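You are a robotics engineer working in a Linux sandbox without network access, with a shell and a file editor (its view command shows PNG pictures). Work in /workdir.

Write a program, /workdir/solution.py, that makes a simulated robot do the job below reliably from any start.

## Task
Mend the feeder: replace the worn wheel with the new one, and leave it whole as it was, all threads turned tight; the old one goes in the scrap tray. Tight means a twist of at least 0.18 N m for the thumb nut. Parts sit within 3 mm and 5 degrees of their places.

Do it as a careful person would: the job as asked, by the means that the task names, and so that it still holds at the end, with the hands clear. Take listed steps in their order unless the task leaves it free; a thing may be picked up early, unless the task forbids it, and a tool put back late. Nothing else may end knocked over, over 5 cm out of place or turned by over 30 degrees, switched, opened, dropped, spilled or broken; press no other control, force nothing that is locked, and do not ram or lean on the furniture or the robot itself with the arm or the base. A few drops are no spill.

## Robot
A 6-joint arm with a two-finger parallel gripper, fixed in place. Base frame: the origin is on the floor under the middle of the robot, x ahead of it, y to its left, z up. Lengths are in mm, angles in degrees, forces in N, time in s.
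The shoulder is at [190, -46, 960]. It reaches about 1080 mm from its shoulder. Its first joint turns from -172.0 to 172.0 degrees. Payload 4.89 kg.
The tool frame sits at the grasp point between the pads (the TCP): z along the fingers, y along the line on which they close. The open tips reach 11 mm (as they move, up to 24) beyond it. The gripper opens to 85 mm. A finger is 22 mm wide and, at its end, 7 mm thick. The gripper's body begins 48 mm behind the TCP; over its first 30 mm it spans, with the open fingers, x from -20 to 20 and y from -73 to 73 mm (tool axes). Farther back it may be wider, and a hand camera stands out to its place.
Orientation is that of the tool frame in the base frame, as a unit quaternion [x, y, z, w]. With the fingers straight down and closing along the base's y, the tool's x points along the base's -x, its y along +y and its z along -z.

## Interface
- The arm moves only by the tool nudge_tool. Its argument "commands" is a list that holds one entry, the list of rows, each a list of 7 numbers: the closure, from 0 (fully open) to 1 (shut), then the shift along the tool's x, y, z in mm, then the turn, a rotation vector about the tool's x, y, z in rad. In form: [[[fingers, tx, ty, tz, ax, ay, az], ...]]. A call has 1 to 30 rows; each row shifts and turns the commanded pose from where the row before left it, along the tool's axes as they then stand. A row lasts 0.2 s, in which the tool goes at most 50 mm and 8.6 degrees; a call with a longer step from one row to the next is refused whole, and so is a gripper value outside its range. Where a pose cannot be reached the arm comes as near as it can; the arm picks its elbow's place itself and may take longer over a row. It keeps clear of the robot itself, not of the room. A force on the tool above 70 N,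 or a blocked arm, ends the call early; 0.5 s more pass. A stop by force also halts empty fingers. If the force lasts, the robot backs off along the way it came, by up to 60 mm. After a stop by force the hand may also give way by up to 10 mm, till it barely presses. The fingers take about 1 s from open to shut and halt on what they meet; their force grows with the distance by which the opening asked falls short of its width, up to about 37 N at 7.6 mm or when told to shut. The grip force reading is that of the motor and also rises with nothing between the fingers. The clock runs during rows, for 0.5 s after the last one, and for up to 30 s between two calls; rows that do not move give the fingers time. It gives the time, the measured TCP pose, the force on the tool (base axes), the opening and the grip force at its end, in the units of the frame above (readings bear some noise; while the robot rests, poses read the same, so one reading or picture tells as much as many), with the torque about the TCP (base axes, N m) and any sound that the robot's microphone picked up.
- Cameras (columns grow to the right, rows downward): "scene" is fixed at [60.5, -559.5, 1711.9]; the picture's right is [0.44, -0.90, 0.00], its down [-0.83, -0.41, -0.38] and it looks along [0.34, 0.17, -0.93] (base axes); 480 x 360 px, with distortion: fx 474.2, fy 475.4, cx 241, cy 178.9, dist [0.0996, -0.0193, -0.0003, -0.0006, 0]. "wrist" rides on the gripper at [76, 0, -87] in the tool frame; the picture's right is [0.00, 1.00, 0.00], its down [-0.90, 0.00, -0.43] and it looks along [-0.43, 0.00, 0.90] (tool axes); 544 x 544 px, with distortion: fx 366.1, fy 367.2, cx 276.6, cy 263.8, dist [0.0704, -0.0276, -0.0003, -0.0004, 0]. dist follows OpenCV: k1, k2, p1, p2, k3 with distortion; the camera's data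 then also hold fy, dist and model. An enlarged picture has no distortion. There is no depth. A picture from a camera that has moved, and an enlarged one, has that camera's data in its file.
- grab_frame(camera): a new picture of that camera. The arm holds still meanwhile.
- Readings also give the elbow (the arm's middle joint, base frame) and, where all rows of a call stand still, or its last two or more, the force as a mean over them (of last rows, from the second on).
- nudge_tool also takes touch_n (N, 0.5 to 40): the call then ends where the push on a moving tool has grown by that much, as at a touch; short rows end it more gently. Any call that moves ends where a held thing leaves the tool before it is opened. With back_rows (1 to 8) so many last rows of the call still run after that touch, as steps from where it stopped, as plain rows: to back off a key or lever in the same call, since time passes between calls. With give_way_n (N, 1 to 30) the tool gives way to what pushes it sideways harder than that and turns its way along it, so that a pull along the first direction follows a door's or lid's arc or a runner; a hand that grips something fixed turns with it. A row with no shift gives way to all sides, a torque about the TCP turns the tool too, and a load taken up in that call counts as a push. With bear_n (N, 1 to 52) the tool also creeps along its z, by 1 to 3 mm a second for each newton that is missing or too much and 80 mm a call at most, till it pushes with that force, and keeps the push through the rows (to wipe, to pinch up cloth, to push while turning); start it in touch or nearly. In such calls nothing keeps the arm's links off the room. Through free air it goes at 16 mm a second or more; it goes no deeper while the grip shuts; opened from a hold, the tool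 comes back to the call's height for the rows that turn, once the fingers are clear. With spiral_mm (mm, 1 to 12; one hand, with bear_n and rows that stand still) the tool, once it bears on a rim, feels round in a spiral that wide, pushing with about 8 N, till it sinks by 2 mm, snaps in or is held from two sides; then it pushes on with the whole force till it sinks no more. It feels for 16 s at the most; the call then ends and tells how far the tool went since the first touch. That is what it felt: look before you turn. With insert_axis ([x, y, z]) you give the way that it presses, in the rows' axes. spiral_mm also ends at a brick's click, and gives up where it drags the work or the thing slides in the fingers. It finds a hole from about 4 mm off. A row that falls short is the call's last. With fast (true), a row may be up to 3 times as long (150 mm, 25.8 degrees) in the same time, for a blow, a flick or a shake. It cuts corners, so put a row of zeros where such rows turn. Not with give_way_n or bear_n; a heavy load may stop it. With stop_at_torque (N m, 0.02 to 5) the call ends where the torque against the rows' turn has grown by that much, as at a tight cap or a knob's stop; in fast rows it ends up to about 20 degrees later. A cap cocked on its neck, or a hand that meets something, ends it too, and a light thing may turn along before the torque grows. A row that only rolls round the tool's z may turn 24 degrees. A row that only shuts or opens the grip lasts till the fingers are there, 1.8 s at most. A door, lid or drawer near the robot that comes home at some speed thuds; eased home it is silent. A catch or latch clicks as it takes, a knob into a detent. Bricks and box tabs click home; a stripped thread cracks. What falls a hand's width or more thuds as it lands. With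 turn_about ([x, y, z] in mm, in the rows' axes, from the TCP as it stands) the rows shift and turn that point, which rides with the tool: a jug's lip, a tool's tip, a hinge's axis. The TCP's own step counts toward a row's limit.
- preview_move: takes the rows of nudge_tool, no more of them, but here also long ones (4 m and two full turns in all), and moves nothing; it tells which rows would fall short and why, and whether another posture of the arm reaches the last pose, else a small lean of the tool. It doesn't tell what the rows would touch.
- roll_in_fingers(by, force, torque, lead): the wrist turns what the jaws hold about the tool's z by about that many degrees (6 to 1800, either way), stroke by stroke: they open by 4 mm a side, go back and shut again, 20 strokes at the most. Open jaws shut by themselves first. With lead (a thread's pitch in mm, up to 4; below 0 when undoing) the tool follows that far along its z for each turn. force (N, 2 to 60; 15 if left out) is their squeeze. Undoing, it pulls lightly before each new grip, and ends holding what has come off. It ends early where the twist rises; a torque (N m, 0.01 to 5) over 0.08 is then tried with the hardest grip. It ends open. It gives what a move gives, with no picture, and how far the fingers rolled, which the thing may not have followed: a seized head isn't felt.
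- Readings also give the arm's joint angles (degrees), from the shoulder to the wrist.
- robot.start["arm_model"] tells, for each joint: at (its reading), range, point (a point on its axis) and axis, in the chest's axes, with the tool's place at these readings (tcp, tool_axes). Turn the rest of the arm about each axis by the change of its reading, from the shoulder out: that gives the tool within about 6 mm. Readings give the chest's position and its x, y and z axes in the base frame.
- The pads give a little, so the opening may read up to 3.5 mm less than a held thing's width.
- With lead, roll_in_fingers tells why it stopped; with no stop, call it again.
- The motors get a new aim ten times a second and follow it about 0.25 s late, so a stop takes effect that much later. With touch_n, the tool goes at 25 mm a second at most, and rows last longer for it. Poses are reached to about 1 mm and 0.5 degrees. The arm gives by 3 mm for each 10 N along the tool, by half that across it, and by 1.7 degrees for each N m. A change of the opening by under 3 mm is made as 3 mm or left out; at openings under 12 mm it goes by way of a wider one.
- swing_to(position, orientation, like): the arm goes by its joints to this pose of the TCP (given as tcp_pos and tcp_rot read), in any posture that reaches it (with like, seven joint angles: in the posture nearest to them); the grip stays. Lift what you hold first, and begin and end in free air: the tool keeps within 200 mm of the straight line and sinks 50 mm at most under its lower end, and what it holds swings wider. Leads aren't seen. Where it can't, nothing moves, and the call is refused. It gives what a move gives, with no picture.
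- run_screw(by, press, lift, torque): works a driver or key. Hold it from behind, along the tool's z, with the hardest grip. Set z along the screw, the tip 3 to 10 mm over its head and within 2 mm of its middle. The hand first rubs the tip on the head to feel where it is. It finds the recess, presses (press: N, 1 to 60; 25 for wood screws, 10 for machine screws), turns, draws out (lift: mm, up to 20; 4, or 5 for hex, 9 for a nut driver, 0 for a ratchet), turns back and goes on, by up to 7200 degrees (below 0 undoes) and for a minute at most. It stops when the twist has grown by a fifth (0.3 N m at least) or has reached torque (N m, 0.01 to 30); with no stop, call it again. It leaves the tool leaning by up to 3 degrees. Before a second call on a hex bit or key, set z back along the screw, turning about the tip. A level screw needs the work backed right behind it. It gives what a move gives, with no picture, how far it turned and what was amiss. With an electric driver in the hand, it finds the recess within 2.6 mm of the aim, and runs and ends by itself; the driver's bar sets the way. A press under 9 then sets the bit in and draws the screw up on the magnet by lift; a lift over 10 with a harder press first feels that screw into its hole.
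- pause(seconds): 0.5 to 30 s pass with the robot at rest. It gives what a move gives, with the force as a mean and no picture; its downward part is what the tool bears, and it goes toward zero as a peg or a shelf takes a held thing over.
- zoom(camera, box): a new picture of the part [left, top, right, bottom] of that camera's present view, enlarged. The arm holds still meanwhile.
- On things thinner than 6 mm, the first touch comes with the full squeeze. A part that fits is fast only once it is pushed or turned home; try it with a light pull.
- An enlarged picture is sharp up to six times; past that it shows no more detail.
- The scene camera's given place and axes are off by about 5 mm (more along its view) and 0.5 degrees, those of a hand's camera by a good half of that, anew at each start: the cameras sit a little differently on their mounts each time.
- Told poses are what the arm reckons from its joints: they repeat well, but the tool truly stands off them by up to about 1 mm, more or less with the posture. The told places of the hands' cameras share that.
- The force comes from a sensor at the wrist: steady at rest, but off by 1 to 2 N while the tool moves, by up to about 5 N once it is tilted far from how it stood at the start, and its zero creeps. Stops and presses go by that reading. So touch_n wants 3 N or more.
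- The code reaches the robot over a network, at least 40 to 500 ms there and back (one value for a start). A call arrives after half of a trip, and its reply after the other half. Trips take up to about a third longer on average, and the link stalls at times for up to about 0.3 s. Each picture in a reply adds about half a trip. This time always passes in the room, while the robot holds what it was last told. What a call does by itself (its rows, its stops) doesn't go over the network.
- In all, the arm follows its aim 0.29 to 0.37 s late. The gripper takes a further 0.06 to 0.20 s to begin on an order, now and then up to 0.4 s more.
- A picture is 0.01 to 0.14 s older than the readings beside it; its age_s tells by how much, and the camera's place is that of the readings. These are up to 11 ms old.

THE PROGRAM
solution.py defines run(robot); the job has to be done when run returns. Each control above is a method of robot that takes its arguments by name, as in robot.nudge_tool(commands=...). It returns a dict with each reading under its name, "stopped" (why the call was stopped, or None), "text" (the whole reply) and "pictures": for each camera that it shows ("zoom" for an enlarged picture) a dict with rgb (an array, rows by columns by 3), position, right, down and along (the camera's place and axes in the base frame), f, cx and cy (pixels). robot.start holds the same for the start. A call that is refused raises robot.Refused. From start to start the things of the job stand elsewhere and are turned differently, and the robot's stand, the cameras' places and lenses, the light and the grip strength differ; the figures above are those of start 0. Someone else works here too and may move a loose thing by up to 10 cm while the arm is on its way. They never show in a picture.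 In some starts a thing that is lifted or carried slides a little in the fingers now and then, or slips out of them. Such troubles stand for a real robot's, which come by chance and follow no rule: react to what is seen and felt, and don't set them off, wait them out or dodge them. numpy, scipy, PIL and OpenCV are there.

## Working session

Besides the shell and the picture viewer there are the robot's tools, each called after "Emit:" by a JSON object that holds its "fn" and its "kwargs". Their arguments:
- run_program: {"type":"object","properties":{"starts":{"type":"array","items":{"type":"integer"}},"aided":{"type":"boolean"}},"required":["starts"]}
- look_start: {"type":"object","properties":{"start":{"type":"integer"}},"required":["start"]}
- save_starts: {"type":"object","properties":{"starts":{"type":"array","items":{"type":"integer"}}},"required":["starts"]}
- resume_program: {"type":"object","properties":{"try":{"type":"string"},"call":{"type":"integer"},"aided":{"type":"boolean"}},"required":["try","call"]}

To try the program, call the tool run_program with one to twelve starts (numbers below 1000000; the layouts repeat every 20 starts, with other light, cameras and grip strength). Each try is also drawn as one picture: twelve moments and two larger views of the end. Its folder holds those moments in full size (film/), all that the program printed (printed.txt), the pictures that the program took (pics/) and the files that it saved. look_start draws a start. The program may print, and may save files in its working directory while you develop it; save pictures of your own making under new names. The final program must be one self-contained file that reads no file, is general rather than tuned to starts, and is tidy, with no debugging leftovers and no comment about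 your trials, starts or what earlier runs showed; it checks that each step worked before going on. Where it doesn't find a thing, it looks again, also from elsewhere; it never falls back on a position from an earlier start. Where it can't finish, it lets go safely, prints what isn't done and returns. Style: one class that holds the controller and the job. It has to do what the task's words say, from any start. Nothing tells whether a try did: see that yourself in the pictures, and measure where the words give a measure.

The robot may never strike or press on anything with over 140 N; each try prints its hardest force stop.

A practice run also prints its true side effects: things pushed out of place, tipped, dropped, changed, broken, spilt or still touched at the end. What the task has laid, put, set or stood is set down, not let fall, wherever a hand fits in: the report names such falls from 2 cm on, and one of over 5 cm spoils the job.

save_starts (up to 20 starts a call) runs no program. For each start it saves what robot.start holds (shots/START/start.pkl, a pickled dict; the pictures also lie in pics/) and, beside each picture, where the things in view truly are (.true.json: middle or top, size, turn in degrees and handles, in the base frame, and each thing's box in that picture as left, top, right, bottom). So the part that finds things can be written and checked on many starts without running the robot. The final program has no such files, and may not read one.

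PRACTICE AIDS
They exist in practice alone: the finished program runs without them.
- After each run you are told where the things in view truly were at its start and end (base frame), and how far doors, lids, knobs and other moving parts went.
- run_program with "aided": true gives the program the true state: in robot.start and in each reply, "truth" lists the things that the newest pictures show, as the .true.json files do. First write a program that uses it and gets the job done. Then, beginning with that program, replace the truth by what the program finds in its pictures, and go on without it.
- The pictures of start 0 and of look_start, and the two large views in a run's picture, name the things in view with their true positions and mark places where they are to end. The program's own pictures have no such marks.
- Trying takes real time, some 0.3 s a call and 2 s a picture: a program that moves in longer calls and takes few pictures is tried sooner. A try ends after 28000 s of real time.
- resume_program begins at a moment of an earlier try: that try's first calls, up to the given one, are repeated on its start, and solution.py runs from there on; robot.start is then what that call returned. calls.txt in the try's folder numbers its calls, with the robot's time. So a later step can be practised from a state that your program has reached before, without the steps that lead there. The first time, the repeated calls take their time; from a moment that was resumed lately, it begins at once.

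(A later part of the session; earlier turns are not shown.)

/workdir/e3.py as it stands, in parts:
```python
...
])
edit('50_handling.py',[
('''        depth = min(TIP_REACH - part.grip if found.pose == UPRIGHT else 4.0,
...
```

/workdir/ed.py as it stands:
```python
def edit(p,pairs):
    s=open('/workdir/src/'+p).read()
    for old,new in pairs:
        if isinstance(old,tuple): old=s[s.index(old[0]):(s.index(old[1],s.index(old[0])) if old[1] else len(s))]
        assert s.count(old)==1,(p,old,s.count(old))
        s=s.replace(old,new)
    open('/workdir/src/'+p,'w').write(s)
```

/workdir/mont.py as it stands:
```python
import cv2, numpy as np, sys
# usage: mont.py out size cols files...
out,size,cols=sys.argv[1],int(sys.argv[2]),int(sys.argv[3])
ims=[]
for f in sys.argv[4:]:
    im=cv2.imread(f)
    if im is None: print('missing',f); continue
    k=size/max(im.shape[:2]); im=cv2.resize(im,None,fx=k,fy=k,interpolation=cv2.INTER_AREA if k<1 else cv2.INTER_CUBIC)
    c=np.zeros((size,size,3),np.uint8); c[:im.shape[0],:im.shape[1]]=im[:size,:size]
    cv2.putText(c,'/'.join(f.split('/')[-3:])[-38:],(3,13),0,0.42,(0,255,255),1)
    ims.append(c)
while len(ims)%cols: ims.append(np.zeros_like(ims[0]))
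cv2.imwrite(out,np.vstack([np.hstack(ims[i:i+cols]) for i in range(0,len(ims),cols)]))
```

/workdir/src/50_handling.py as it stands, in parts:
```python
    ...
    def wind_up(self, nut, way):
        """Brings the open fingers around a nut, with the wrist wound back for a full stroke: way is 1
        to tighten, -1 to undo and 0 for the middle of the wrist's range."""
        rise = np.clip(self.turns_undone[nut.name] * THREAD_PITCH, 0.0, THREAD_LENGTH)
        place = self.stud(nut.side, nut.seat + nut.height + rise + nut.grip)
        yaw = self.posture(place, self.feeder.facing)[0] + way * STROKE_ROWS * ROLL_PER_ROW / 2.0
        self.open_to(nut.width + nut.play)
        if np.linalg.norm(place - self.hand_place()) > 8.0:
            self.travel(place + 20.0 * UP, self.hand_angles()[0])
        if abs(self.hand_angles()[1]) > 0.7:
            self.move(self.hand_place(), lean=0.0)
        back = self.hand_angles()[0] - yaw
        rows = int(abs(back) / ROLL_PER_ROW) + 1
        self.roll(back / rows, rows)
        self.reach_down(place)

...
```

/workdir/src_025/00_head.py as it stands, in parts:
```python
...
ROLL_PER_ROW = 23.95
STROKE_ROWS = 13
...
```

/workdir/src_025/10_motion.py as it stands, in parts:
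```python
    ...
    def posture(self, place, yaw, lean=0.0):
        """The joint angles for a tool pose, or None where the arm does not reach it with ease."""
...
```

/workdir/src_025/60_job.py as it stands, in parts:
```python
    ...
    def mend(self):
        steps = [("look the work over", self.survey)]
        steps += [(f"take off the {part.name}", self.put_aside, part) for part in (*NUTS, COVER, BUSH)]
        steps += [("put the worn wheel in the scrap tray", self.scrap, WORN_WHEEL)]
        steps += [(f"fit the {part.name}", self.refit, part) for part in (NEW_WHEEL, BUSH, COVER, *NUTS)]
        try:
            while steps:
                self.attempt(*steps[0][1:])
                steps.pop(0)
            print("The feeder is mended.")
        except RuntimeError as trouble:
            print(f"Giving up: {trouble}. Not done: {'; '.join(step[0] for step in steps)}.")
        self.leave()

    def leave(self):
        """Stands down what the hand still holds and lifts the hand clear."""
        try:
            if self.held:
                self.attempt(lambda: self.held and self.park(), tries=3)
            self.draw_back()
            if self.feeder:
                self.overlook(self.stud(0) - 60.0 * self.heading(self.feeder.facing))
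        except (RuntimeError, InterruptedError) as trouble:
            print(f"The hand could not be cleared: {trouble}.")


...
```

View /workdir/m.png

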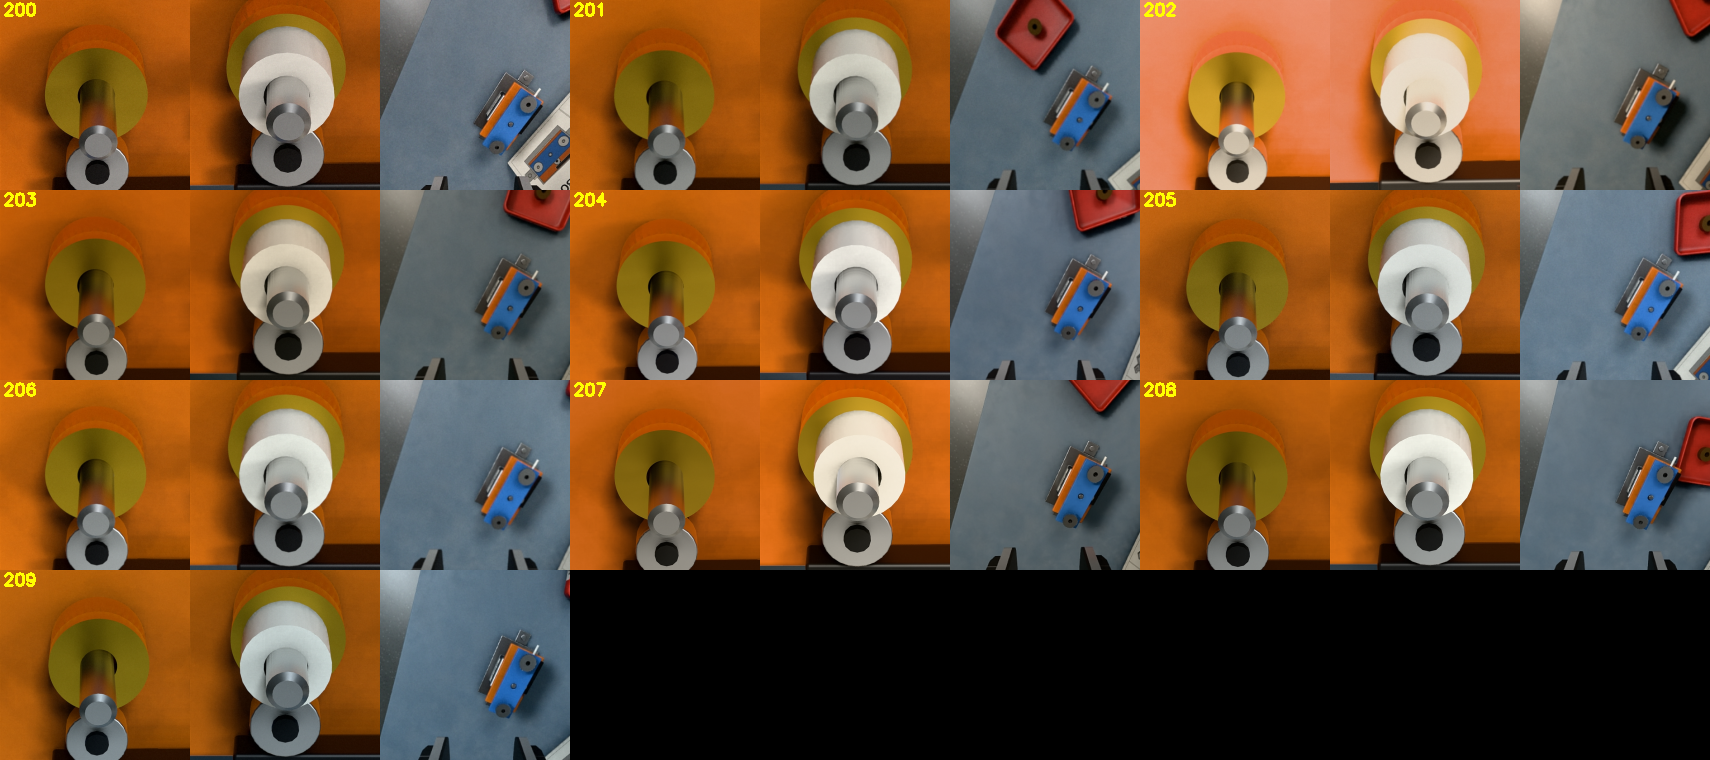

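Emit:
{"fn": "run_program", "kwargs": {"starts": [210,211,212,213,214,215,216,217,218,219], "aided": false}}

```text
start 210: the program ran to its end; ended at 966 s after 586 calls; force stops 0; side effects: none; picture: runs/027_start210/film.png
truly, at the start (base frame, mm): new wheel middle [515.0, -849.0, 748.0], turned -38.0 degrees; feeder cover middle [505.0, -580.0, 835.0], turned -90.0 degrees; thumb nut middle [505.0, -538.0, 846.0], turned -90.0 degrees; thumb nut middle [505.0, -622.0, 846.0], turned -90.0 degrees; worn wheel middle [505.0, -580.0, 809.0], turned -90.0 degrees; scrap tray top [381.0, -599.0, 744.0], turned 19.0 degrees; blue plug middle [445.0, -54.0, 746.0], turned -180.0 degrees; yellow plug middle [383.0, -123.0, 747.0], turned -180.0 degrees; wiring chart middle [834.0, 150.0, 873.0], turned -90.0 degrees
truly, at the end (base frame, mm): new wheel middle [505.0, -580.0, 809.0], turned -122.0 degrees; feeder cover middle [506.0, -579.0, 835.0], turned -90.0 degrees; thumb nut middle [505.0, -538.0, 846.0], turned -143.0 degrees; thumb nut middle [505.0, -622.0, 846.0], turned 155.0 degrees; worn wheel middle [382.0, -599.0, 752.0], turned -76.0 degrees; scrap tray top [381.0, -599.0, 744.0], turned 19.0 degrees; scrap tray middle [381.0, -599.0, 752.0], turned 19.0 degrees; feeder leaflet middle [764.0, -573.0, 873.0], turned -79.0 degrees
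Trying again: the new wheel needed a better grip.
Trying again: the left thumb nut slipped out of the fingers.
The left thumb nut is drawn up with 0.25 N m.
The right thumb nut is drawn up with 0.38 N m.
The feeder is mended.

start 211: the program ran to its end; ended at 877 s after 535 calls; force stops 0; side effects: none; picture: runs/027_start211/film.png
truly, at the start (base frame, mm): new wheel middle [586.0, -579.0, 748.0], turned 169.0 degrees; feeder cover middle [505.0, -580.0, 835.0], turned -90.0 degrees; thumb nut middle [505.0, -538.0, 846.0], turned -90.0 degrees; thumb nut middle [505.0, -622.0, 846.0], turned -90.0 degrees; worn wheel middle [505.0, -580.0, 809.0], turned -90.0 degrees; scrap tray top [453.0, -434.0, 744.0], turned -171.0 degrees; yellow plug middle [383.0, -123.0, 747.0], turned -180.0 degrees; blue plug middle [445.0, -54.0, 746.0], turned -180.0 degrees; scrap tray middle [453.0, -434.0, 752.0], turned -171.0 degrees
truly, at the end (base frame, mm): new wheel middle [505.0, -580.0, 809.0], turned 165.0 degrees; feeder cover middle [505.0, -579.0, 835.0], turned -90.0 degrees; thumb nut middle [505.0, -538.0, 846.0], turned -106.0 degrees; thumb nut middle [505.0, -622.0, 846.0], turned -157.0 degrees; worn wheel middle [452.0, -434.0, 752.0], turned -108.0 degrees; scrap tray top [453.0, -434.0, 744.0], turned -171.0 degrees; scrap tray middle [453.0, -434.0, 752.0], turned -171.0 degrees; feeder leaflet middle [739.0, -573.0, 873.0], turned -94.0 degrees
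Trying again: the worn wheel slipped out of the fingers.
The left thumb nut is drawn up with 0.28 N m.
The right thumb nut is drawn up with 0.29 N m.
The feeder is mended.

start 212: the program ran to its end; ended at 1069 s after 514 calls; force stops 0; side effects: none; picture: runs/027_start212/film.png
truly, at the start (base frame, mm): new wheel middle [849.0, 425.0, 748.0], turned 139.0 degrees; feeder cover middle [730.0, 355.0, 835.0], turned 0.0 degrees; thumb nut middle [688.0, 355.0, 846.0], turned 0.0 degrees; thumb nut middle [772.0, 355.0, 846.0], turned 0.0 degrees; worn wheel middle [730.0, 355.0, 809.0], turned 0.0 degrees; scrap tray top [520.0, 307.0, 744.0], turned -10.0 degrees
truly, at the end (base frame, mm): new wheel middle [730.0, 355.0, 809.0], turned 163.0 degrees; feeder cover middle [731.0, 356.0, 835.0], turned 0.0 degrees; thumb nut middle [688.0, 355.0, 846.0], turned -64.0 degrees; thumb nut middle [772.0, 355.0, 846.0], turned -82.0 degrees; worn wheel middle [519.0, 308.0, 752.0], turned 19.0 degrees; scrap tray top [520.0, 307.0, 744.0], turned -10.0 degrees; scrap tray middle [520.0, 307.0, 752.0], turned -10.0 degrees; feeder leaflet middle [800.0, 605.0, 873.0], turned -1.0 degrees
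The left thumb nut is drawn up with 0.26 N m.
The right thumb nut is drawn up with 0.39 N m.
The feeder is mended.

start 213: the program ran to its end; ended at 850 s after 548 calls; force stops 0; side effects: none; picture: runs/027_start213/film.png
truly, at the start (base frame, mm): new wheel middle [371.0, -488.0, 748.0], turned -65.0 degrees; spacer bush middle [455.0, -580.0, 824.0], turned -90.0 degrees; feeder cover middle [455.0, -580.0, 835.0], turned -90.0 degrees; thumb nut middle [455.0, -538.0, 846.0], turned -90.0 degrees; thumb nut middle [455.0, -622.0, 846.0], turned -90.0 degrees; worn wheel middle [455.0, -580.0, 809.0], turned -90.0 degrees; scrap tray top [463.0, -389.0, 744.0], turned -82.0 degrees
truly, at the end (base frame, mm): new wheel middle [455.0, -580.0, 809.0], turned -69.0 degrees; feeder cover middle [455.0, -580.0, 835.0], turned -90.0 degrees; thumb nut middle [455.0, -538.0, 846.0], turned -146.0 degrees; thumb nut middle [455.0, -622.0, 846.0], turned -112.0 degrees; worn wheel middle [462.0, -389.0, 752.0], turned -105.0 degrees; scrap tray top [463.0, -389.0, 744.0], turned -82.0 degrees; scrap tray middle [463.0, -389.0, 752.0], turned -82.0 degrees; feeder leaflet middle [697.0, -598.0, 873.0], turned -82.0 degrees
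Trying again: the fingers did not close on the new wheel.
The left thumb nut is drawn up with 0.34 N m.
The right thumb nut is drawn up with 0.27 N m.
The feeder is mended.

start 214: the program ran to its end; ended at 1051 s after 598 calls; force stops 0; side effects: none; picture: runs/027_start214/film.png
truly, at the start (base frame, mm): new wheel middle [358.0, -642.0, 748.0], turned 51.0 degrees; feeder cover middle [455.0, -630.0, 835.0], turned -90.0 degrees; thumb nut middle [455.0, -588.0, 846.0], turned -90.0 degrees; thumb nut middle [455.0, -672.0, 846.0], turned -90.0 degrees; worn wheel middle [455.0, -630.0, 809.0], turned -90.0 degrees; scrap tray top [432.0, -401.0, 744.0], turned -112.0 degrees; scrap tray middle [432.0, -401.0, 752.0], turned -112.0 degrees; yellow plug middle [333.0, -173.0, 747.0], turned -180.0 degrees; blue plug middle [395.0, -104.0, 746.0], turned -180.0 degrees
truly, at the end (base frame, mm): new wheel middle [456.0, -630.0, 809.0], turned 55.0 degrees; feeder cover middle [455.0, -630.0, 835.0], turned -90.0 degrees; thumb nut middle [455.0, -588.0, 846.0], turned 176.0 degrees; thumb nut middle [455.0, -672.0, 846.0], turned -110.0 degrees; worn wheel middle [433.0, -401.0, 752.0], turned -108.0 degrees; scrap tray top [432.0, -401.0, 744.0], turned -112.0 degrees; feeder leaflet middle [657.0, -629.0, 873.0], turned -84.0 degrees; scrap tray middle [432.0, -401.0, 752.0], turned -112.0 degrees
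Trying again: the cover slipped out of the fingers.
Trying again: the cover needed a better grip.
The left thumb nut is drawn up with 0.30 N m.
The right thumb nut is drawn up with 0.28 N m.
The feeder is mended.

start 215: the program ran to its end; ended at 871 s after 530 calls; force stops 0; side effects: none; picture: runs/027_start215/film.png
truly, at the start (base frame, mm): new wheel middle [312.0, -587.0, 748.0], turned -49.0 degrees; spacer bush middle [455.0, -580.0, 824.0], turned -90.0 degrees; feeder cover middle [455.0, -580.0, 835.0], turned -90.0 degrees; thumb nut middle [455.0, -538.0, 846.0], turned -90.0 degrees; thumb nut middle [455.0, -622.0, 846.0], turned -90.0 degrees; worn wheel middle [455.0, -580.0, 809.0], turned -90.0 degrees; scrap tray top [526.0, -366.0, 744.0], turned -87.0 degrees
truly, at the end (base frame, mm): feeder cover middle [456.0, -579.0, 835.0], turned -90.0 degrees; thumb nut middle [455.0, -538.0, 846.0], turned -92.0 degrees; thumb nut middle [455.0, -622.0, 846.0], turned 22.0 degrees; worn wheel middle [527.0, -366.0, 752.0], turned -99.0 degrees; scrap tray top [526.0, -366.0, 744.0], turned -87.0 degrees; scrap tray middle [526.0, -366.0, 752.0], turned -87.0 degrees
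The left thumb nut is drawn up with 0.29 N m.
The right thumb nut is drawn up with 0.31 N m.
The feeder is mended.

start 216: the program ran to its end; ended at 891 s after 520 calls; force stops 0; side effects: none; picture: runs/027_start216/film.png
truly, at the start (base frame, mm): new wheel middle [624.0, -697.0, 748.0], turned 102.0 degrees; feeder cover middle [505.0, -580.0, 835.0], turned -90.0 degrees; thumb nut middle [505.0, -538.0, 846.0], turned -90.0 degrees; thumb nut middle [505.0, -622.0, 846.0], turned -90.0 degrees; scrap tray top [376.0, -667.0, 744.0], turned -137.0 degrees; yellow plug middle [383.0, -123.0, 747.0], turned -180.0 degrees; blue plug middle [445.0, -54.0, 746.0], turned -180.0 degrees
truly, at the end (base frame, mm): feeder cover middle [506.0, -580.0, 835.0], turned -90.0 degrees; thumb nut middle [505.0, -538.0, 846.0], turned -144.0 degrees; thumb nut middle [505.0, -622.0, 846.0], turned -119.0 degrees; worn wheel middle [377.0, -667.0, 752.0], turned -80.0 degrees; scrap tray top [376.0, -667.0, 744.0], turned -137.0 degrees; scrap tray middle [376.0, -667.0, 752.0], turned -137.0 degrees; feeder leaflet middle [803.0, -627.0, 873.0], turned -79.0 degrees
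The left thumb nut is drawn up with 0.29 N m.
The right thumb nut is drawn up with 0.29 N m.
The feeder is mended.

start 217: the program ran to its end; ended at 1042 s after 558 calls; force stops 0; side effects: none; picture: runs/027_start217/film.png
truly, at the start (base frame, mm): new wheel middle [458.0, -825.0, 748.0], turned 40.0 degrees; feeder cover middle [505.0, -630.0, 835.0], turned -90.0 degrees; thumb nut middle [505.0, -588.0, 846.0], turned -90.0 degrees; thumb nut middle [505.0, -672.0, 846.0], turned -90.0 degrees; scrap tray top [468.0, -494.0, 744.0], turned -171.0 degrees; scrap tray middle [468.0, -494.0, 752.0], turned -171.0 degrees; yellow plug middle [383.0, -173.0, 747.0], turned 180.0 degrees; feeder leaflet middle [729.0, -567.0, 873.0], turned -78.0 degrees; blue plug middle [445.0, -105.0, 746.0], turned 180.0 degrees
truly, at the end (base frame, mm): feeder cover middle [505.0, -631.0, 835.0], turned -90.0 degrees; thumb nut middle [505.0, -588.0, 846.0], turned -146.0 degrees; thumb nut middle [505.0, -672.0, 846.0], turned -116.0 degrees; worn wheel middle [469.0, -495.0, 752.0], turned -111.0 degrees; scrap tray top [468.0, -494.0, 744.0], turned -171.0 degrees; scrap tray middle [468.0, -494.0, 752.0], turned -171.0 degrees; feeder leaflet middle [729.0, -567.0, 873.0], turned -78.0 degrees
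Trying again: the new wheel needed a better grip.
The left thumb nut is drawn up with 0.26 N m.
The right thumb nut is drawn up with 0.27 N m.
The feeder is mended.

start 218: the program ran to its end; ended at 985 s after 538 calls; force stops 0; side effects: none; picture: runs/027_start218/film.png
truly, at the start (base frame, mm): new wheel middle [537.0, 475.0, 748.0], turned 137.0 degrees; feeder cover middle [580.0, 355.0, 835.0], turned 0.0 degrees; thumb nut middle [538.0, 355.0, 846.0], turned 0.0 degrees; thumb nut middle [622.0, 355.0, 846.0], turned 0.0 degrees; scrap tray top [343.0, 307.0, 744.0], turned -28.0 degrees; scrap tray middle [343.0, 307.0, 752.0], turned -28.0 degrees
truly, at the end (base frame, mm): feeder cover middle [580.0, 356.0, 835.0], turned 0.0 degrees; thumb nut middle [538.0, 355.0, 846.0], turned 14.0 degrees; thumb nut middle [622.0, 355.0, 846.0], turned -89.0 degrees; scrap tray middle [344.0, 307.0, 752.0], turned -28.0 degrees
The left thumb nut is drawn up with 0.28 N m.
The right thumb nut is drawn up with 0.31 N m.
The feeder is mended.

start 219: the program ran to its end; ended at 1039 s after 537 calls; force stops 0; side effects: none; picture: runs/027_start219/film.png
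truly, at the start (base frame, mm): new wheel middle [796.0, 182.0, 748.0], turned -42.0 degrees; spacer bush middle [580.0, 355.0, 824.0], turned 0.0 degrees; feeder cover middle [580.0, 355.0, 835.0], turned 0.0 degrees; thumb nut middle [538.0, 355.0, 846.0], turned 0.0 degrees; thumb nut middle [622.0, 355.0, 846.0], turned 0.0 degrees; worn wheel middle [580.0, 355.0, 809.0], turned 0.0 degrees; scrap tray top [433.0, 455.0, 744.0], turned -100.0 degrees; scrap tray middle [433.0, 455.0, 752.0], turned -100.0 degrees; yellow plug middle [123.0, 233.0, 747.0], turned -90.0 degrees
truly, at the end (base frame, mm): new wheel middle [580.0, 355.0, 809.0], turned -43.0 degrees; spacer bush middle [580.0, 355.0, 824.0], turned 26.0 degrees; feeder cover middle [580.0, 355.0, 835.0], turned 0.0 degrees; thumb nut middle [538.0, 355.0, 846.0], turned -68.0 degrees; thumb nut middle [622.0, 355.0, 846.0], turned -70.0 degrees; worn wheel middle [433.0, 455.0, 752.0], turned -9.0 degrees; scrap tray top [433.0, 455.0, 744.0], turned -100.0 degrees; scrap tray middle [433.0, 455.0, 752.0], turned -100.0 degrees
The left thumb nut is drawn up with 0.32 N m.
The right thumb nut is drawn up with 0.26 N m.
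The feeder is mended.
```

```bash
cd /workdir && python3 chk.py 027 && python3 mont.py m2.png 480 3 runs/027_start218/film/0[7-9]* runs/027_start218/film/1*
```

```text
(no output)
```

View /workdir/m.png

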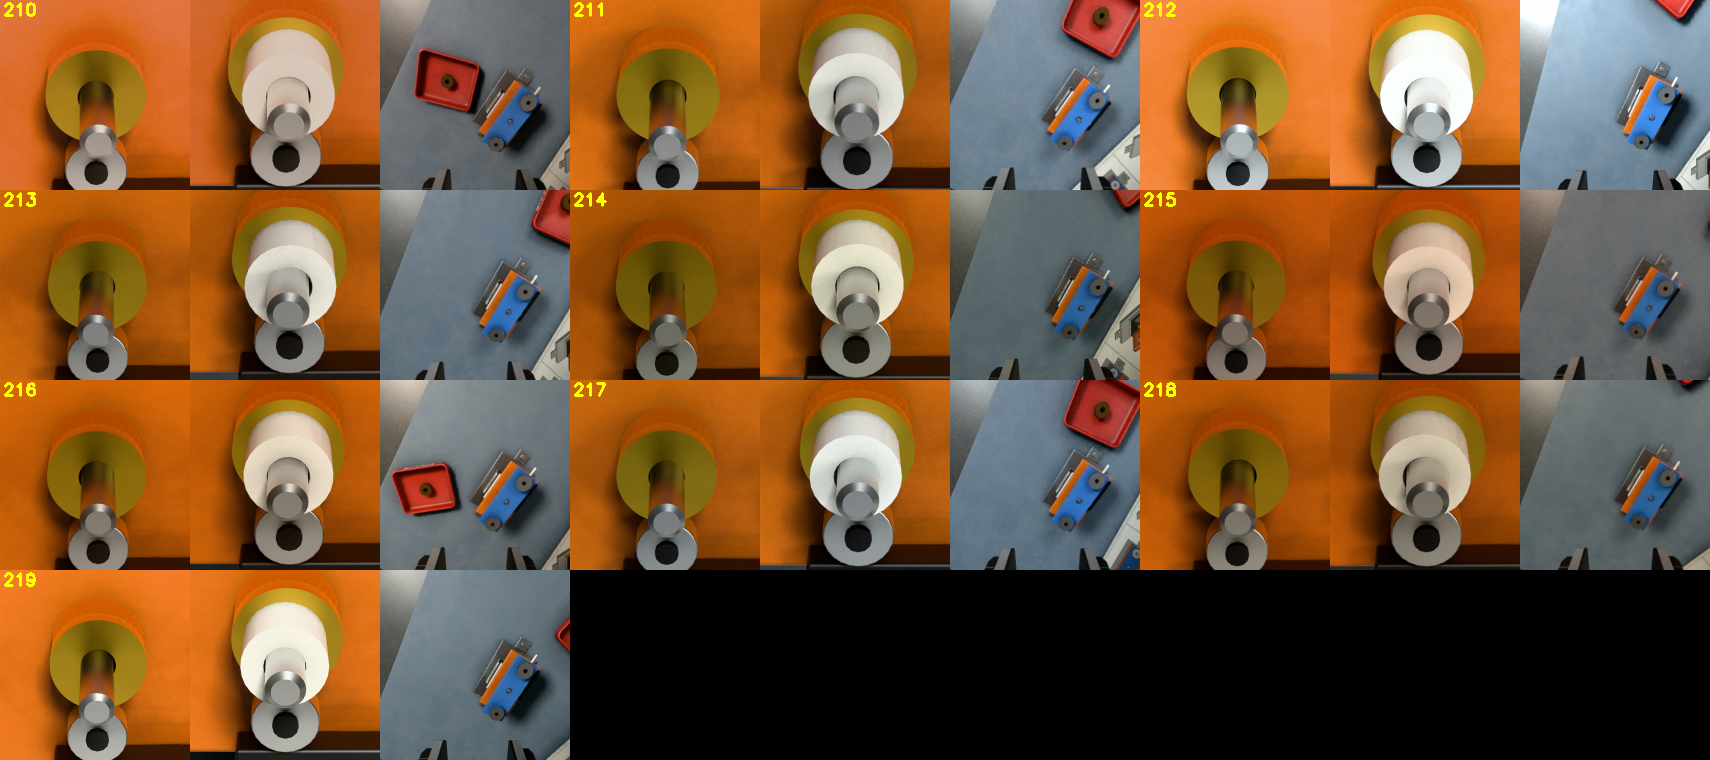

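View /workdir/m2.png

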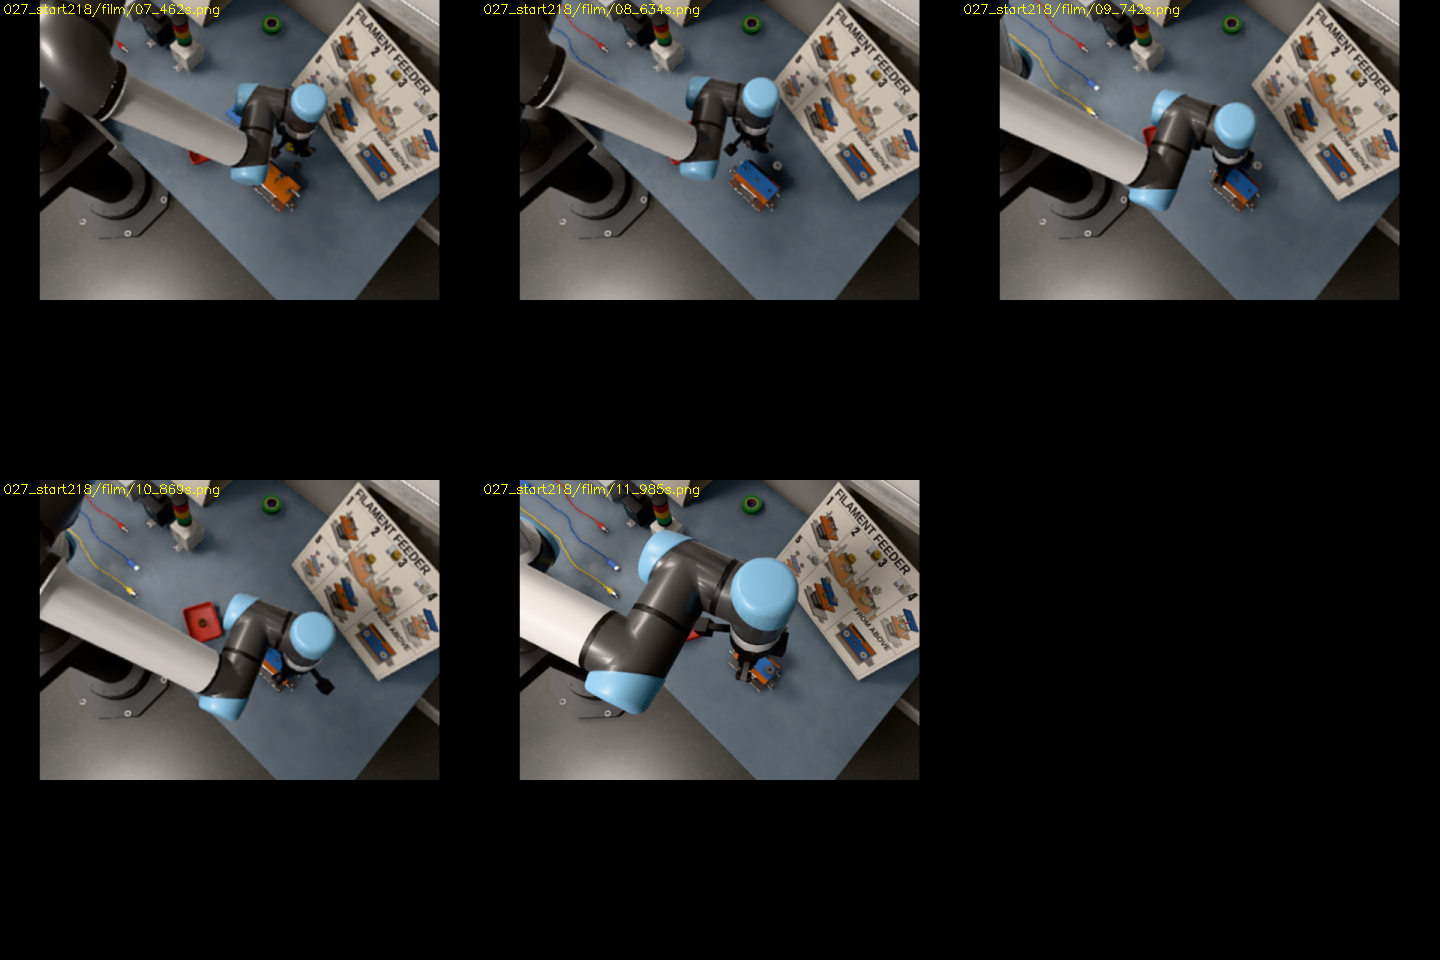

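```bash
cd /workdir && cp -r src src_027 && python3 - <<'E'
from ed import edit
edit('60_job.py',[("""        except RuntimeError as trouble:
            print(f"Giving up""","""        except Exception as trouble:
            print(f"Giving up"""),
("except (RuntimeError, InterruptedError) as trouble:\n            print(f\"The hand could","except (RuntimeError, InterruptedError, self.robot.Refused) as trouble:\n            print(f\"The hand could")])
edit('50_handling.py',[("""        yaw = self.posture(place, self.feeder.facing)[0] + way * STROKE_ROWS * ROLL_PER_ROW / 2.0
""","""        joints = self.posture(place, self.feeder.facing)
        if joints is None:
            raise RuntimeError(f"the {nut.name} is out of reach")
        yaw = joints[0] + way * STROKE_ROWS * ROLL_PER_ROW / 2.0
""")])
E
./build.sh d_full.py && echo built; df -h /workdir | tail -1; du -sh runs
```

```text
built
/dev/vda        252G   18G   65G  22% /
16G	runs
```

Emit:
{"fn": "run_program", "kwargs": {"starts": [300,301,302,303,304,305,306,307,308,309,310,311], "aided": true}}

```text
start 300: the program ran to its end; ended at 912 s after 583 calls; force stops 0; side effects: none; picture: runs/028_start300/film.png
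truly, at the start (base frame, mm): new wheel middle [350.0, -444.0, 748.0], turned -169.0 degrees; feeder cover middle [455.0, -530.0, 835.0], turned -90.0 degrees; thumb nut middle [455.0, -488.0, 846.0], turned -90.0 degrees; thumb nut middle [455.0, -572.0, 846.0], turned -90.0 degrees; worn wheel middle [455.0, -530.0, 809.0], turned -90.0 degrees; scrap tray top [431.0, -285.0, 744.0], turned -124.0 degrees; scrap tray middle [431.0, -285.0, 752.0], turned -124.0 degrees
truly, at the end (base frame, mm): new wheel middle [455.0, -530.0, 809.0], turned -166.0 degrees; feeder cover middle [455.0, -530.0, 835.0], turned -90.0 degrees; thumb nut middle [455.0, -488.0, 846.0], turned -74.0 degrees; thumb nut middle [455.0, -572.0, 846.0], turned -151.0 degrees; worn wheel middle [431.0, -285.0, 752.0], turned -122.0 degrees; scrap tray top [431.0, -285.0, 744.0], turned -124.0 degrees; feeder leaflet middle [641.0, -425.0, 873.0], turned -93.0 degrees; scrap tray middle [431.0, -285.0, 752.0], turned -124.0 degrees
Trying again: the worn wheel slipped out of the fingers.
The left thumb nut is drawn up with 0.30 N m.
The right thumb nut is drawn up with 0.25 N m.
The feeder is mended.

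start 301: the program ran to its end; ended at 903 s after 545 calls; force stops 0; side effects: none; picture: runs/028_start301/film.png
truly, at the start (base frame, mm): new wheel middle [633.0, 299.0, 748.0], turned -77.0 degrees; feeder cover middle [580.0, 355.0, 835.0], turned 0.0 degrees; thumb nut middle [538.0, 355.0, 846.0], turned 0.0 degrees; thumb nut middle [622.0, 355.0, 846.0], turned 0.0 degrees; worn wheel middle [580.0, 355.0, 809.0], turned 0.0 degrees; scrap tray top [498.0, 220.0, 744.0], turned -11.0 degrees; feeder leaflet middle [501.0, 656.0, 873.0], turned -10.0 degrees; insulating tape middle [220.0, 745.0, 749.0], turned 180.0 degrees; scrap tray middle [498.0, 220.0, 752.0], turned -11.0 degrees
truly, at the end (base frame, mm): feeder cover middle [580.0, 355.0, 835.0], turned 0.0 degrees; thumb nut middle [538.0, 355.0, 846.0], turned -8.0 degrees; thumb nut middle [622.0, 355.0, 846.0], turned -56.0 degrees; worn wheel middle [497.0, 220.0, 752.0], turned -32.0 degrees; scrap tray top [498.0, 220.0, 744.0], turned -11.0 degrees; scrap tray middle [498.0, 220.0, 752.0], turned -11.0 degrees; feeder leaflet middle [501.0, 656.0, 873.0], turned -10.0 degrees
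Trying again: the new wheel needed a better grip.
The left thumb nut is drawn up with 0.39 N m.
The right thumb nut is drawn up with 0.32 N m.
The feeder is mended.

start 302: the program ran to its end; ended at 1042 s after 604 calls; force stops 0; side effects: none; picture: runs/028_start302/film.png
truly, at the start (base frame, mm): new wheel middle [529.0, -624.0, 748.0], turned 140.0 degrees; feeder cover middle [405.0, -580.0, 835.0], turned -90.0 degrees; thumb nut middle [405.0, -538.0, 846.0], turned -90.0 degrees; thumb nut middle [405.0, -622.0, 846.0], turned -90.0 degrees; worn wheel middle [405.0, -580.0, 809.0], turned -90.0 degrees; scrap tray top [406.0, -372.0, 744.0], turned -120.0 degrees; scrap tray middle [406.0, -372.0, 752.0], turned -120.0 degrees
truly, at the end (base frame, mm): feeder cover middle [405.0, -580.0, 835.0], turned -90.0 degrees; thumb nut middle [405.0, -538.0, 846.0], turned 81.0 degrees; thumb nut middle [405.0, -622.0, 846.0], turned -119.0 degrees; worn wheel middle [407.0, -372.0, 752.0], turned -107.0 degrees; scrap tray middle [406.0, -372.0, 752.0], turned -120.0 degrees; feeder leaflet middle [669.0, -500.0, 873.0], turned -88.0 degrees
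Trying again: the cover slipped out of the fingers.
Trying again: the cover needed a better grip.
The left thumb nut is drawn up with 0.38 N m.
The right thumb nut is drawn up with 0.28 N m.
The feeder is mended.

start 303: the program ran to its end; ended at 852 s after 522 calls; force stops 0; side effects: none; picture: runs/028_start303/film.png
truly, at the start (base frame, mm): new wheel middle [796.0, 322.0, 748.0], turned -155.0 degrees; spacer bush middle [630.0, 355.0, 824.0], turned 0.0 degrees; feeder cover middle [630.0, 355.0, 835.0], turned 0.0 degrees; thumb nut middle [588.0, 355.0, 846.0], turned 0.0 degrees; thumb nut middle [672.0, 355.0, 846.0], turned 0.0 degrees; worn wheel middle [630.0, 355.0, 809.0], turned 0.0 degrees; scrap tray top [454.0, 322.0, 744.0], turned -80.0 degrees
truly, at the end (base frame, mm): new wheel middle [630.0, 355.0, 809.0], turned -152.0 degrees; spacer bush middle [630.0, 355.0, 824.0], turned -119.0 degrees; feeder cover middle [630.0, 356.0, 835.0], turned 0.0 degrees; thumb nut middle [588.0, 355.0, 846.0], turned -76.0 degrees; thumb nut middle [672.0, 355.0, 846.0], turned -92.0 degrees; worn wheel middle [454.0, 323.0, 752.0], turned -21.0 degrees; scrap tray top [454.0, 322.0, 744.0], turned -80.0 degrees; scrap tray middle [454.0, 322.0, 752.0], turned -80.0 degrees; feeder leaflet middle [653.0, 668.0, 873.0], turned 13.0 degrees
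The left thumb nut is drawn up with 0.26 N m.
The right thumb nut is drawn up with 0.27 N m.
The feeder is mended.

start 304: the program ran to its end; ended at 1011 s after 548 calls; force stops 0; side effects: none; picture: runs/028_start304/film.png
truly, at the start (base frame, mm): new wheel middle [593.0, 436.0, 748.0], turned -38.0 degrees; spacer bush middle [630.0, 355.0, 824.0], turned 0.0 degrees; feeder cover middle [630.0, 355.0, 835.0], turned 0.0 degrees; thumb nut middle [588.0, 355.0, 846.0], turned 0.0 degrees; thumb nut middle [672.0, 355.0, 846.0], turned 0.0 degrees; worn wheel middle [630.0, 355.0, 809.0], turned 0.0 degrees; scrap tray top [460.0, 310.0, 744.0], turned 134.0 degrees; blue plug middle [105.0, 295.0, 746.0], turned -90.0 degrees; yellow plug middle [173.0, 233.0, 747.0], turned -90.0 degrees; wiring chart middle [-100.0, 684.0, 873.0], turned 0.0 degrees
truly, at the end (base frame, mm): new wheel middle [630.0, 355.0, 809.0], turned -65.0 degrees; spacer bush middle [630.0, 355.0, 824.0], turned -140.0 degrees; feeder cover middle [630.0, 355.0, 835.0], turned 0.0 degrees; thumb nut middle [588.0, 355.0, 846.0], turned -20.0 degrees; thumb nut middle [672.0, 355.0, 846.0], turned 107.0 degrees; worn wheel middle [462.0, 310.0, 752.0], turned -22.0 degrees; scrap tray top [460.0, 310.0, 744.0], turned 134.0 degrees; scrap tray middle [460.0, 310.0, 752.0], turned 134.0 degrees; feeder leaflet middle [665.0, 641.0, 873.0], turned 18.0 degrees
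The left thumb nut is drawn up with 0.30 N m.
The right thumb nut is drawn up with 0.25 N m.
The feeder is mended.

start 305: the program ran to its end; ended at 890 s after 530 calls; force stops 0; side effects: none; picture: runs/028_start305/film.png
truly, at the start (base frame, mm): new wheel middle [427.0, -743.0, 748.0], turned -112.0 degrees; feeder cover middle [455.0, -630.0, 835.0], turned -90.0 degrees; thumb nut middle [455.0, -588.0, 846.0], turned -90.0 degrees; thumb nut middle [455.0, -672.0, 846.0], turned -90.0 degrees; scrap tray top [485.0, -473.0, 744.0], turned 33.0 degrees; wiring chart middle [784.0, 100.0, 873.0], turned -90.0 degrees; insulating tape middle [845.0, -270.0, 749.0], turned 90.0 degrees
truly, at the end (base frame, mm): feeder cover middle [455.0, -629.0, 835.0], turned -90.0 degrees; thumb nut middle [455.0, -588.0, 846.0], turned -87.0 degrees; thumb nut middle [455.0, -672.0, 846.0], turned -161.0 degrees; worn wheel middle [486.0, -472.0, 752.0], turned -108.0 degrees; scrap tray top [485.0, -473.0, 744.0], turned 33.0 degrees; scrap tray middle [485.0, -473.0, 752.0], turned 33.0 degrees; feeder leaflet middle [715.0, -554.0, 873.0], turned -92.0 degrees
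The left thumb nut is drawn up with 0.27 N m.
The right thumb nut is drawn up with 0.29 N m.
The feeder is mended.

start 306: the program ran to its end; ended at 925 s after 520 calls; force stops 0; side effects: none; picture: runs/028_start306/film.png
truly, at the start (base frame, mm): new wheel middle [567.0, 270.0, 748.0], turned -124.0 degrees; feeder cover middle [630.0, 355.0, 835.0], turned 0.0 degrees; thumb nut middle [588.0, 355.0, 846.0], turned 0.0 degrees; thumb nut middle [672.0, 355.0, 846.0], turned 0.0 degrees; scrap tray top [392.0, 399.0, 744.0], turned 13.0 degrees; scrap tray middle [392.0, 399.0, 752.0], turned 13.0 degrees; yellow plug middle [173.0, 233.0, 747.0], turned -90.0 degrees; blue plug middle [105.0, 295.0, 746.0], turned -90.0 degrees
truly, at the end (base frame, mm): feeder cover middle [630.0, 355.0, 835.0], turned 0.0 degrees; thumb nut middle [588.0, 355.0, 846.0], turned -58.0 degrees; thumb nut middle [672.0, 355.0, 846.0], turned -87.0 degrees; worn wheel middle [391.0, 397.0, 752.0], turned -10.0 degrees; scrap tray top [392.0, 399.0, 744.0], turned 13.0 degrees; scrap tray middle [392.0, 399.0, 752.0], turned 13.0 degrees; feeder leaflet middle [671.0, 658.0, 873.0], turned 14.0 degrees
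The left thumb nut is drawn up with 0.27 N m.
The right thumb nut is drawn up with 0.35 N m.
The feeder is mended.

start 307: the program ran to its end; ended at 903 s after 566 calls; force stops 0; side effects: none; picture: runs/028_start307/film.png
truly, at the start (base frame, mm): new wheel middle [542.0, -765.0, 748.0], turned -54.0 degrees; feeder cover middle [455.0, -730.0, 835.0], turned -90.0 degrees; thumb nut middle [455.0, -688.0, 846.0], turned -90.0 degrees; thumb nut middle [455.0, -772.0, 846.0], turned -90.0 degrees; scrap tray top [412.0, -539.0, 744.0], turned -108.0 degrees; yellow plug middle [333.0, -273.0, 747.0], turned -180.0 degrees; blue plug middle [395.0, -204.0, 746.0], turned -180.0 degrees; scrap tray middle [412.0, -539.0, 752.0], turned -108.0 degrees
truly, at the end (base frame, mm): feeder cover middle [455.0, -730.0, 835.0], turned -90.0 degrees; thumb nut middle [455.0, -688.0, 846.0], turned -148.0 degrees; thumb nut middle [455.0, -772.0, 846.0], turned 128.0 degrees; worn wheel middle [414.0, -539.0, 752.0], turned -72.0 degrees; scrap tray middle [412.0, -539.0, 752.0], turned -108.0 degrees; feeder leaflet middle [744.0, -776.0, 873.0], turned -79.0 degrees
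Trying again: the new wheel needed a better grip.
The left thumb nut is drawn up with 0.27 N m.
The right thumb nut is drawn up with 0.33 N m.
The feeder is mended.

start 308: the program ran to its end; ended at 1808 s after 847 calls; force stops 0; side effects: none; picture: runs/028_start308/film.png
truly, at the start (base frame, mm): new wheel middle [504.0, -861.0, 748.0], turned 145.0 degrees; feeder cover middle [405.0, -680.0, 835.0], turned -90.0 degrees; thumb nut middle [405.0, -638.0, 846.0], turned -90.0 degrees; thumb nut middle [405.0, -722.0, 846.0], turned -90.0 degrees; worn wheel middle [405.0, -680.0, 809.0], turned -90.0 degrees; scrap tray top [484.0, -584.0, 744.0], turned 104.0 degrees; scrap tray middle [484.0, -584.0, 752.0], turned 104.0 degrees; yellow plug middle [283.0, -223.0, 747.0], turned -180.0 degrees
truly, at the end (base frame, mm): feeder cover middle [405.0, -680.0, 835.0], turned -90.0 degrees; thumb nut middle [405.0, -638.0, 846.0], turned 24.0 degrees; thumb nut middle [405.0, -722.0, 846.0], turned -94.0 degrees; worn wheel middle [485.0, -585.0, 752.0], turned -69.0 degrees; scrap tray top [484.0, -584.0, 744.0], turned 104.0 degrees; scrap tray middle [484.0, -584.0, 752.0], turned 104.0 degrees
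Trying again: the new wheel slipped out of the fingers.
Trying again: the new wheel needed a better grip.
Trying again: the left thumb nut slipped out of the fingers.
Trying again: the left thumb nut is still upside down.
Trying again: the fingers did not close on the left thumb nut.
Trying again: the left thumb nut slipped out of the fingers.
Trying again: the left thumb nut needed a better grip.
The left thumb nut is drawn up with 0.27 N m.
The right thumb nut is drawn up with 0.25 N m.
The feeder is mended.

start 309: the program ran to its end; ended at 1079 s after 554 calls; force stops 0; side effects: none; picture: runs/028_start309/film.png
truly, at the start (base frame, mm): new wheel middle [366.0, -525.0, 748.0], turned -84.0 degrees; feeder cover middle [405.0, -680.0, 835.0], turned -90.0 degrees; thumb nut middle [405.0, -638.0, 846.0], turned -90.0 degrees; thumb nut middle [405.0, -722.0, 846.0], turned -90.0 degrees; worn wheel middle [405.0, -680.0, 809.0], turned -90.0 degrees; scrap tray top [459.0, -459.0, 744.0], turned -68.0 degrees; yellow plug middle [283.0, -223.0, 747.0], turned 180.0 degrees
truly, at the end (base frame, mm): new wheel middle [405.0, -680.0, 809.0], turned -87.0 degrees; feeder cover middle [406.0, -681.0, 835.0], turned -90.0 degrees; thumb nut middle [405.0, -638.0, 846.0], turned -87.0 degrees; thumb nut middle [405.0, -722.0, 846.0], turned 15.0 degrees; worn wheel middle [459.0, -460.0, 752.0], turned -99.0 degrees; scrap tray top [459.0, -459.0, 744.0], turned -68.0 degrees; scrap tray middle [459.0, -459.0, 752.0], turned -68.0 degrees
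Trying again: the cover slipped out of the fingers.
Trying again: the left thumb nut slipped out of the fingers.
The left thumb nut is drawn up with 0.26 N m.
The right thumb nut is drawn up with 0.26 N m.
The feeder is mended.

start 310: the program ran to its end; ended at 1117 s after 563 calls; force stops 0; side effects: none; picture: runs/028_start310/film.png
truly, at the start (base frame, mm): new wheel middle [515.0, -849.0, 748.0], turned -38.0 degrees; spacer bush middle [505.0, -580.0, 824.0], turned -90.0 degrees; feeder cover middle [505.0, -580.0, 835.0], turned -90.0 degrees; thumb nut middle [505.0, -538.0, 846.0], turned -90.0 degrees; thumb nut middle [505.0, -622.0, 846.0], turned -90.0 degrees; worn wheel middle [505.0, -580.0, 809.0], turned -90.0 degrees; scrap tray top [381.0, -599.0, 744.0], turned 19.0 degrees; yellow plug middle [383.0, -123.0, 747.0], turned -180.0 degrees; blue plug middle [445.0, -54.0, 746.0], turned -180.0 degrees
truly, at the end (base frame, mm): new wheel middle [506.0, -580.0, 809.0], turned -85.0 degrees; spacer bush middle [505.0, -580.0, 824.0], turned -91.0 degrees; feeder cover middle [505.0, -579.0, 835.0], turned -90.0 degrees; thumb nut middle [505.0, -538.0, 846.0], turned -140.0 degrees; thumb nut middle [505.0, -622.0, 846.0], turned -106.0 degrees; worn wheel middle [382.0, -599.0, 752.0], turned -82.0 degrees; scrap tray top [381.0, -599.0, 744.0], turned 19.0 degrees; scrap tray middle [381.0, -599.0, 752.0], turned 19.0 degrees; feeder leaflet middle [764.0, -573.0, 873.0], turned -79.0 degrees
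Trying again: the worn wheel slipped out of the fingers.
Trying again: the new wheel needed a better grip.
The left thumb nut is drawn up with 0.26 N m.
The right thumb nut is drawn up with 0.26 N m.
The feeder is mended.

start 311: the program ran to its end; ended at 1567 s after 867 calls; force stops 0; side effects: none; picture: runs/028_start311/film.png
truly, at the start (base frame, mm): new wheel middle [586.0, -579.0, 748.0], turned 169.0 degrees; feeder cover middle [505.0, -580.0, 835.0], turned -90.0 degrees; thumb nut middle [505.0, -538.0, 846.0], turned -90.0 degrees; thumb nut middle [505.0, -622.0, 846.0], turned -90.0 degrees; scrap tray top [453.0, -434.0, 744.0], turned -171.0 degrees; scrap tray middle [453.0, -434.0, 752.0], turned -171.0 degrees; feeder leaflet middle [739.0, -573.0, 873.0], turned -94.0 degrees; yellow plug middle [383.0, -123.0, 747.0], turned -180.0 degrees; blue plug middle [445.0, -54.0, 746.0], turned -180.0 degrees
truly, at the end (base frame, mm): feeder cover middle [506.0, -580.0, 835.0], turned -90.0 degrees; thumb nut middle [505.0, -538.0, 846.0], turned -90.0 degrees; thumb nut middle [505.0, -622.0, 846.0], turned -146.0 degrees; worn wheel middle [453.0, -435.0, 752.0], turned -108.0 degrees; scrap tray top [453.0, -434.0, 744.0], turned -171.0 degrees; scrap tray middle [453.0, -434.0, 752.0], turned -171.0 degrees; feeder leaflet middle [740.0, -573.0, 873.0], turned -94.0 degrees
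Trying again: the cover slipped out of the fingers.
Trying again: the fingers did not close on the left thumb nut.
The left thumb nut is drawn up with 0.36 N m.
Trying again: the right thumb nut slipped out of the fingers.
Trying again: the fingers did not close on the right thumb nut.
Trying again: the fingers did not close on the right thumb nut.
Trying again: the right thumb nut had to be drawn into the open.
Trying again: the fingers did not close on the right thumb nut.
Trying again: the fingers did not close on the right thumb nut.
Trying again: the right thumb nut had to be drawn into the open.
Trying again: the right thumb nut slipped out of the fingers.
The right thumb nut is drawn up with 0.26 N m.
The feeder is mended.
```

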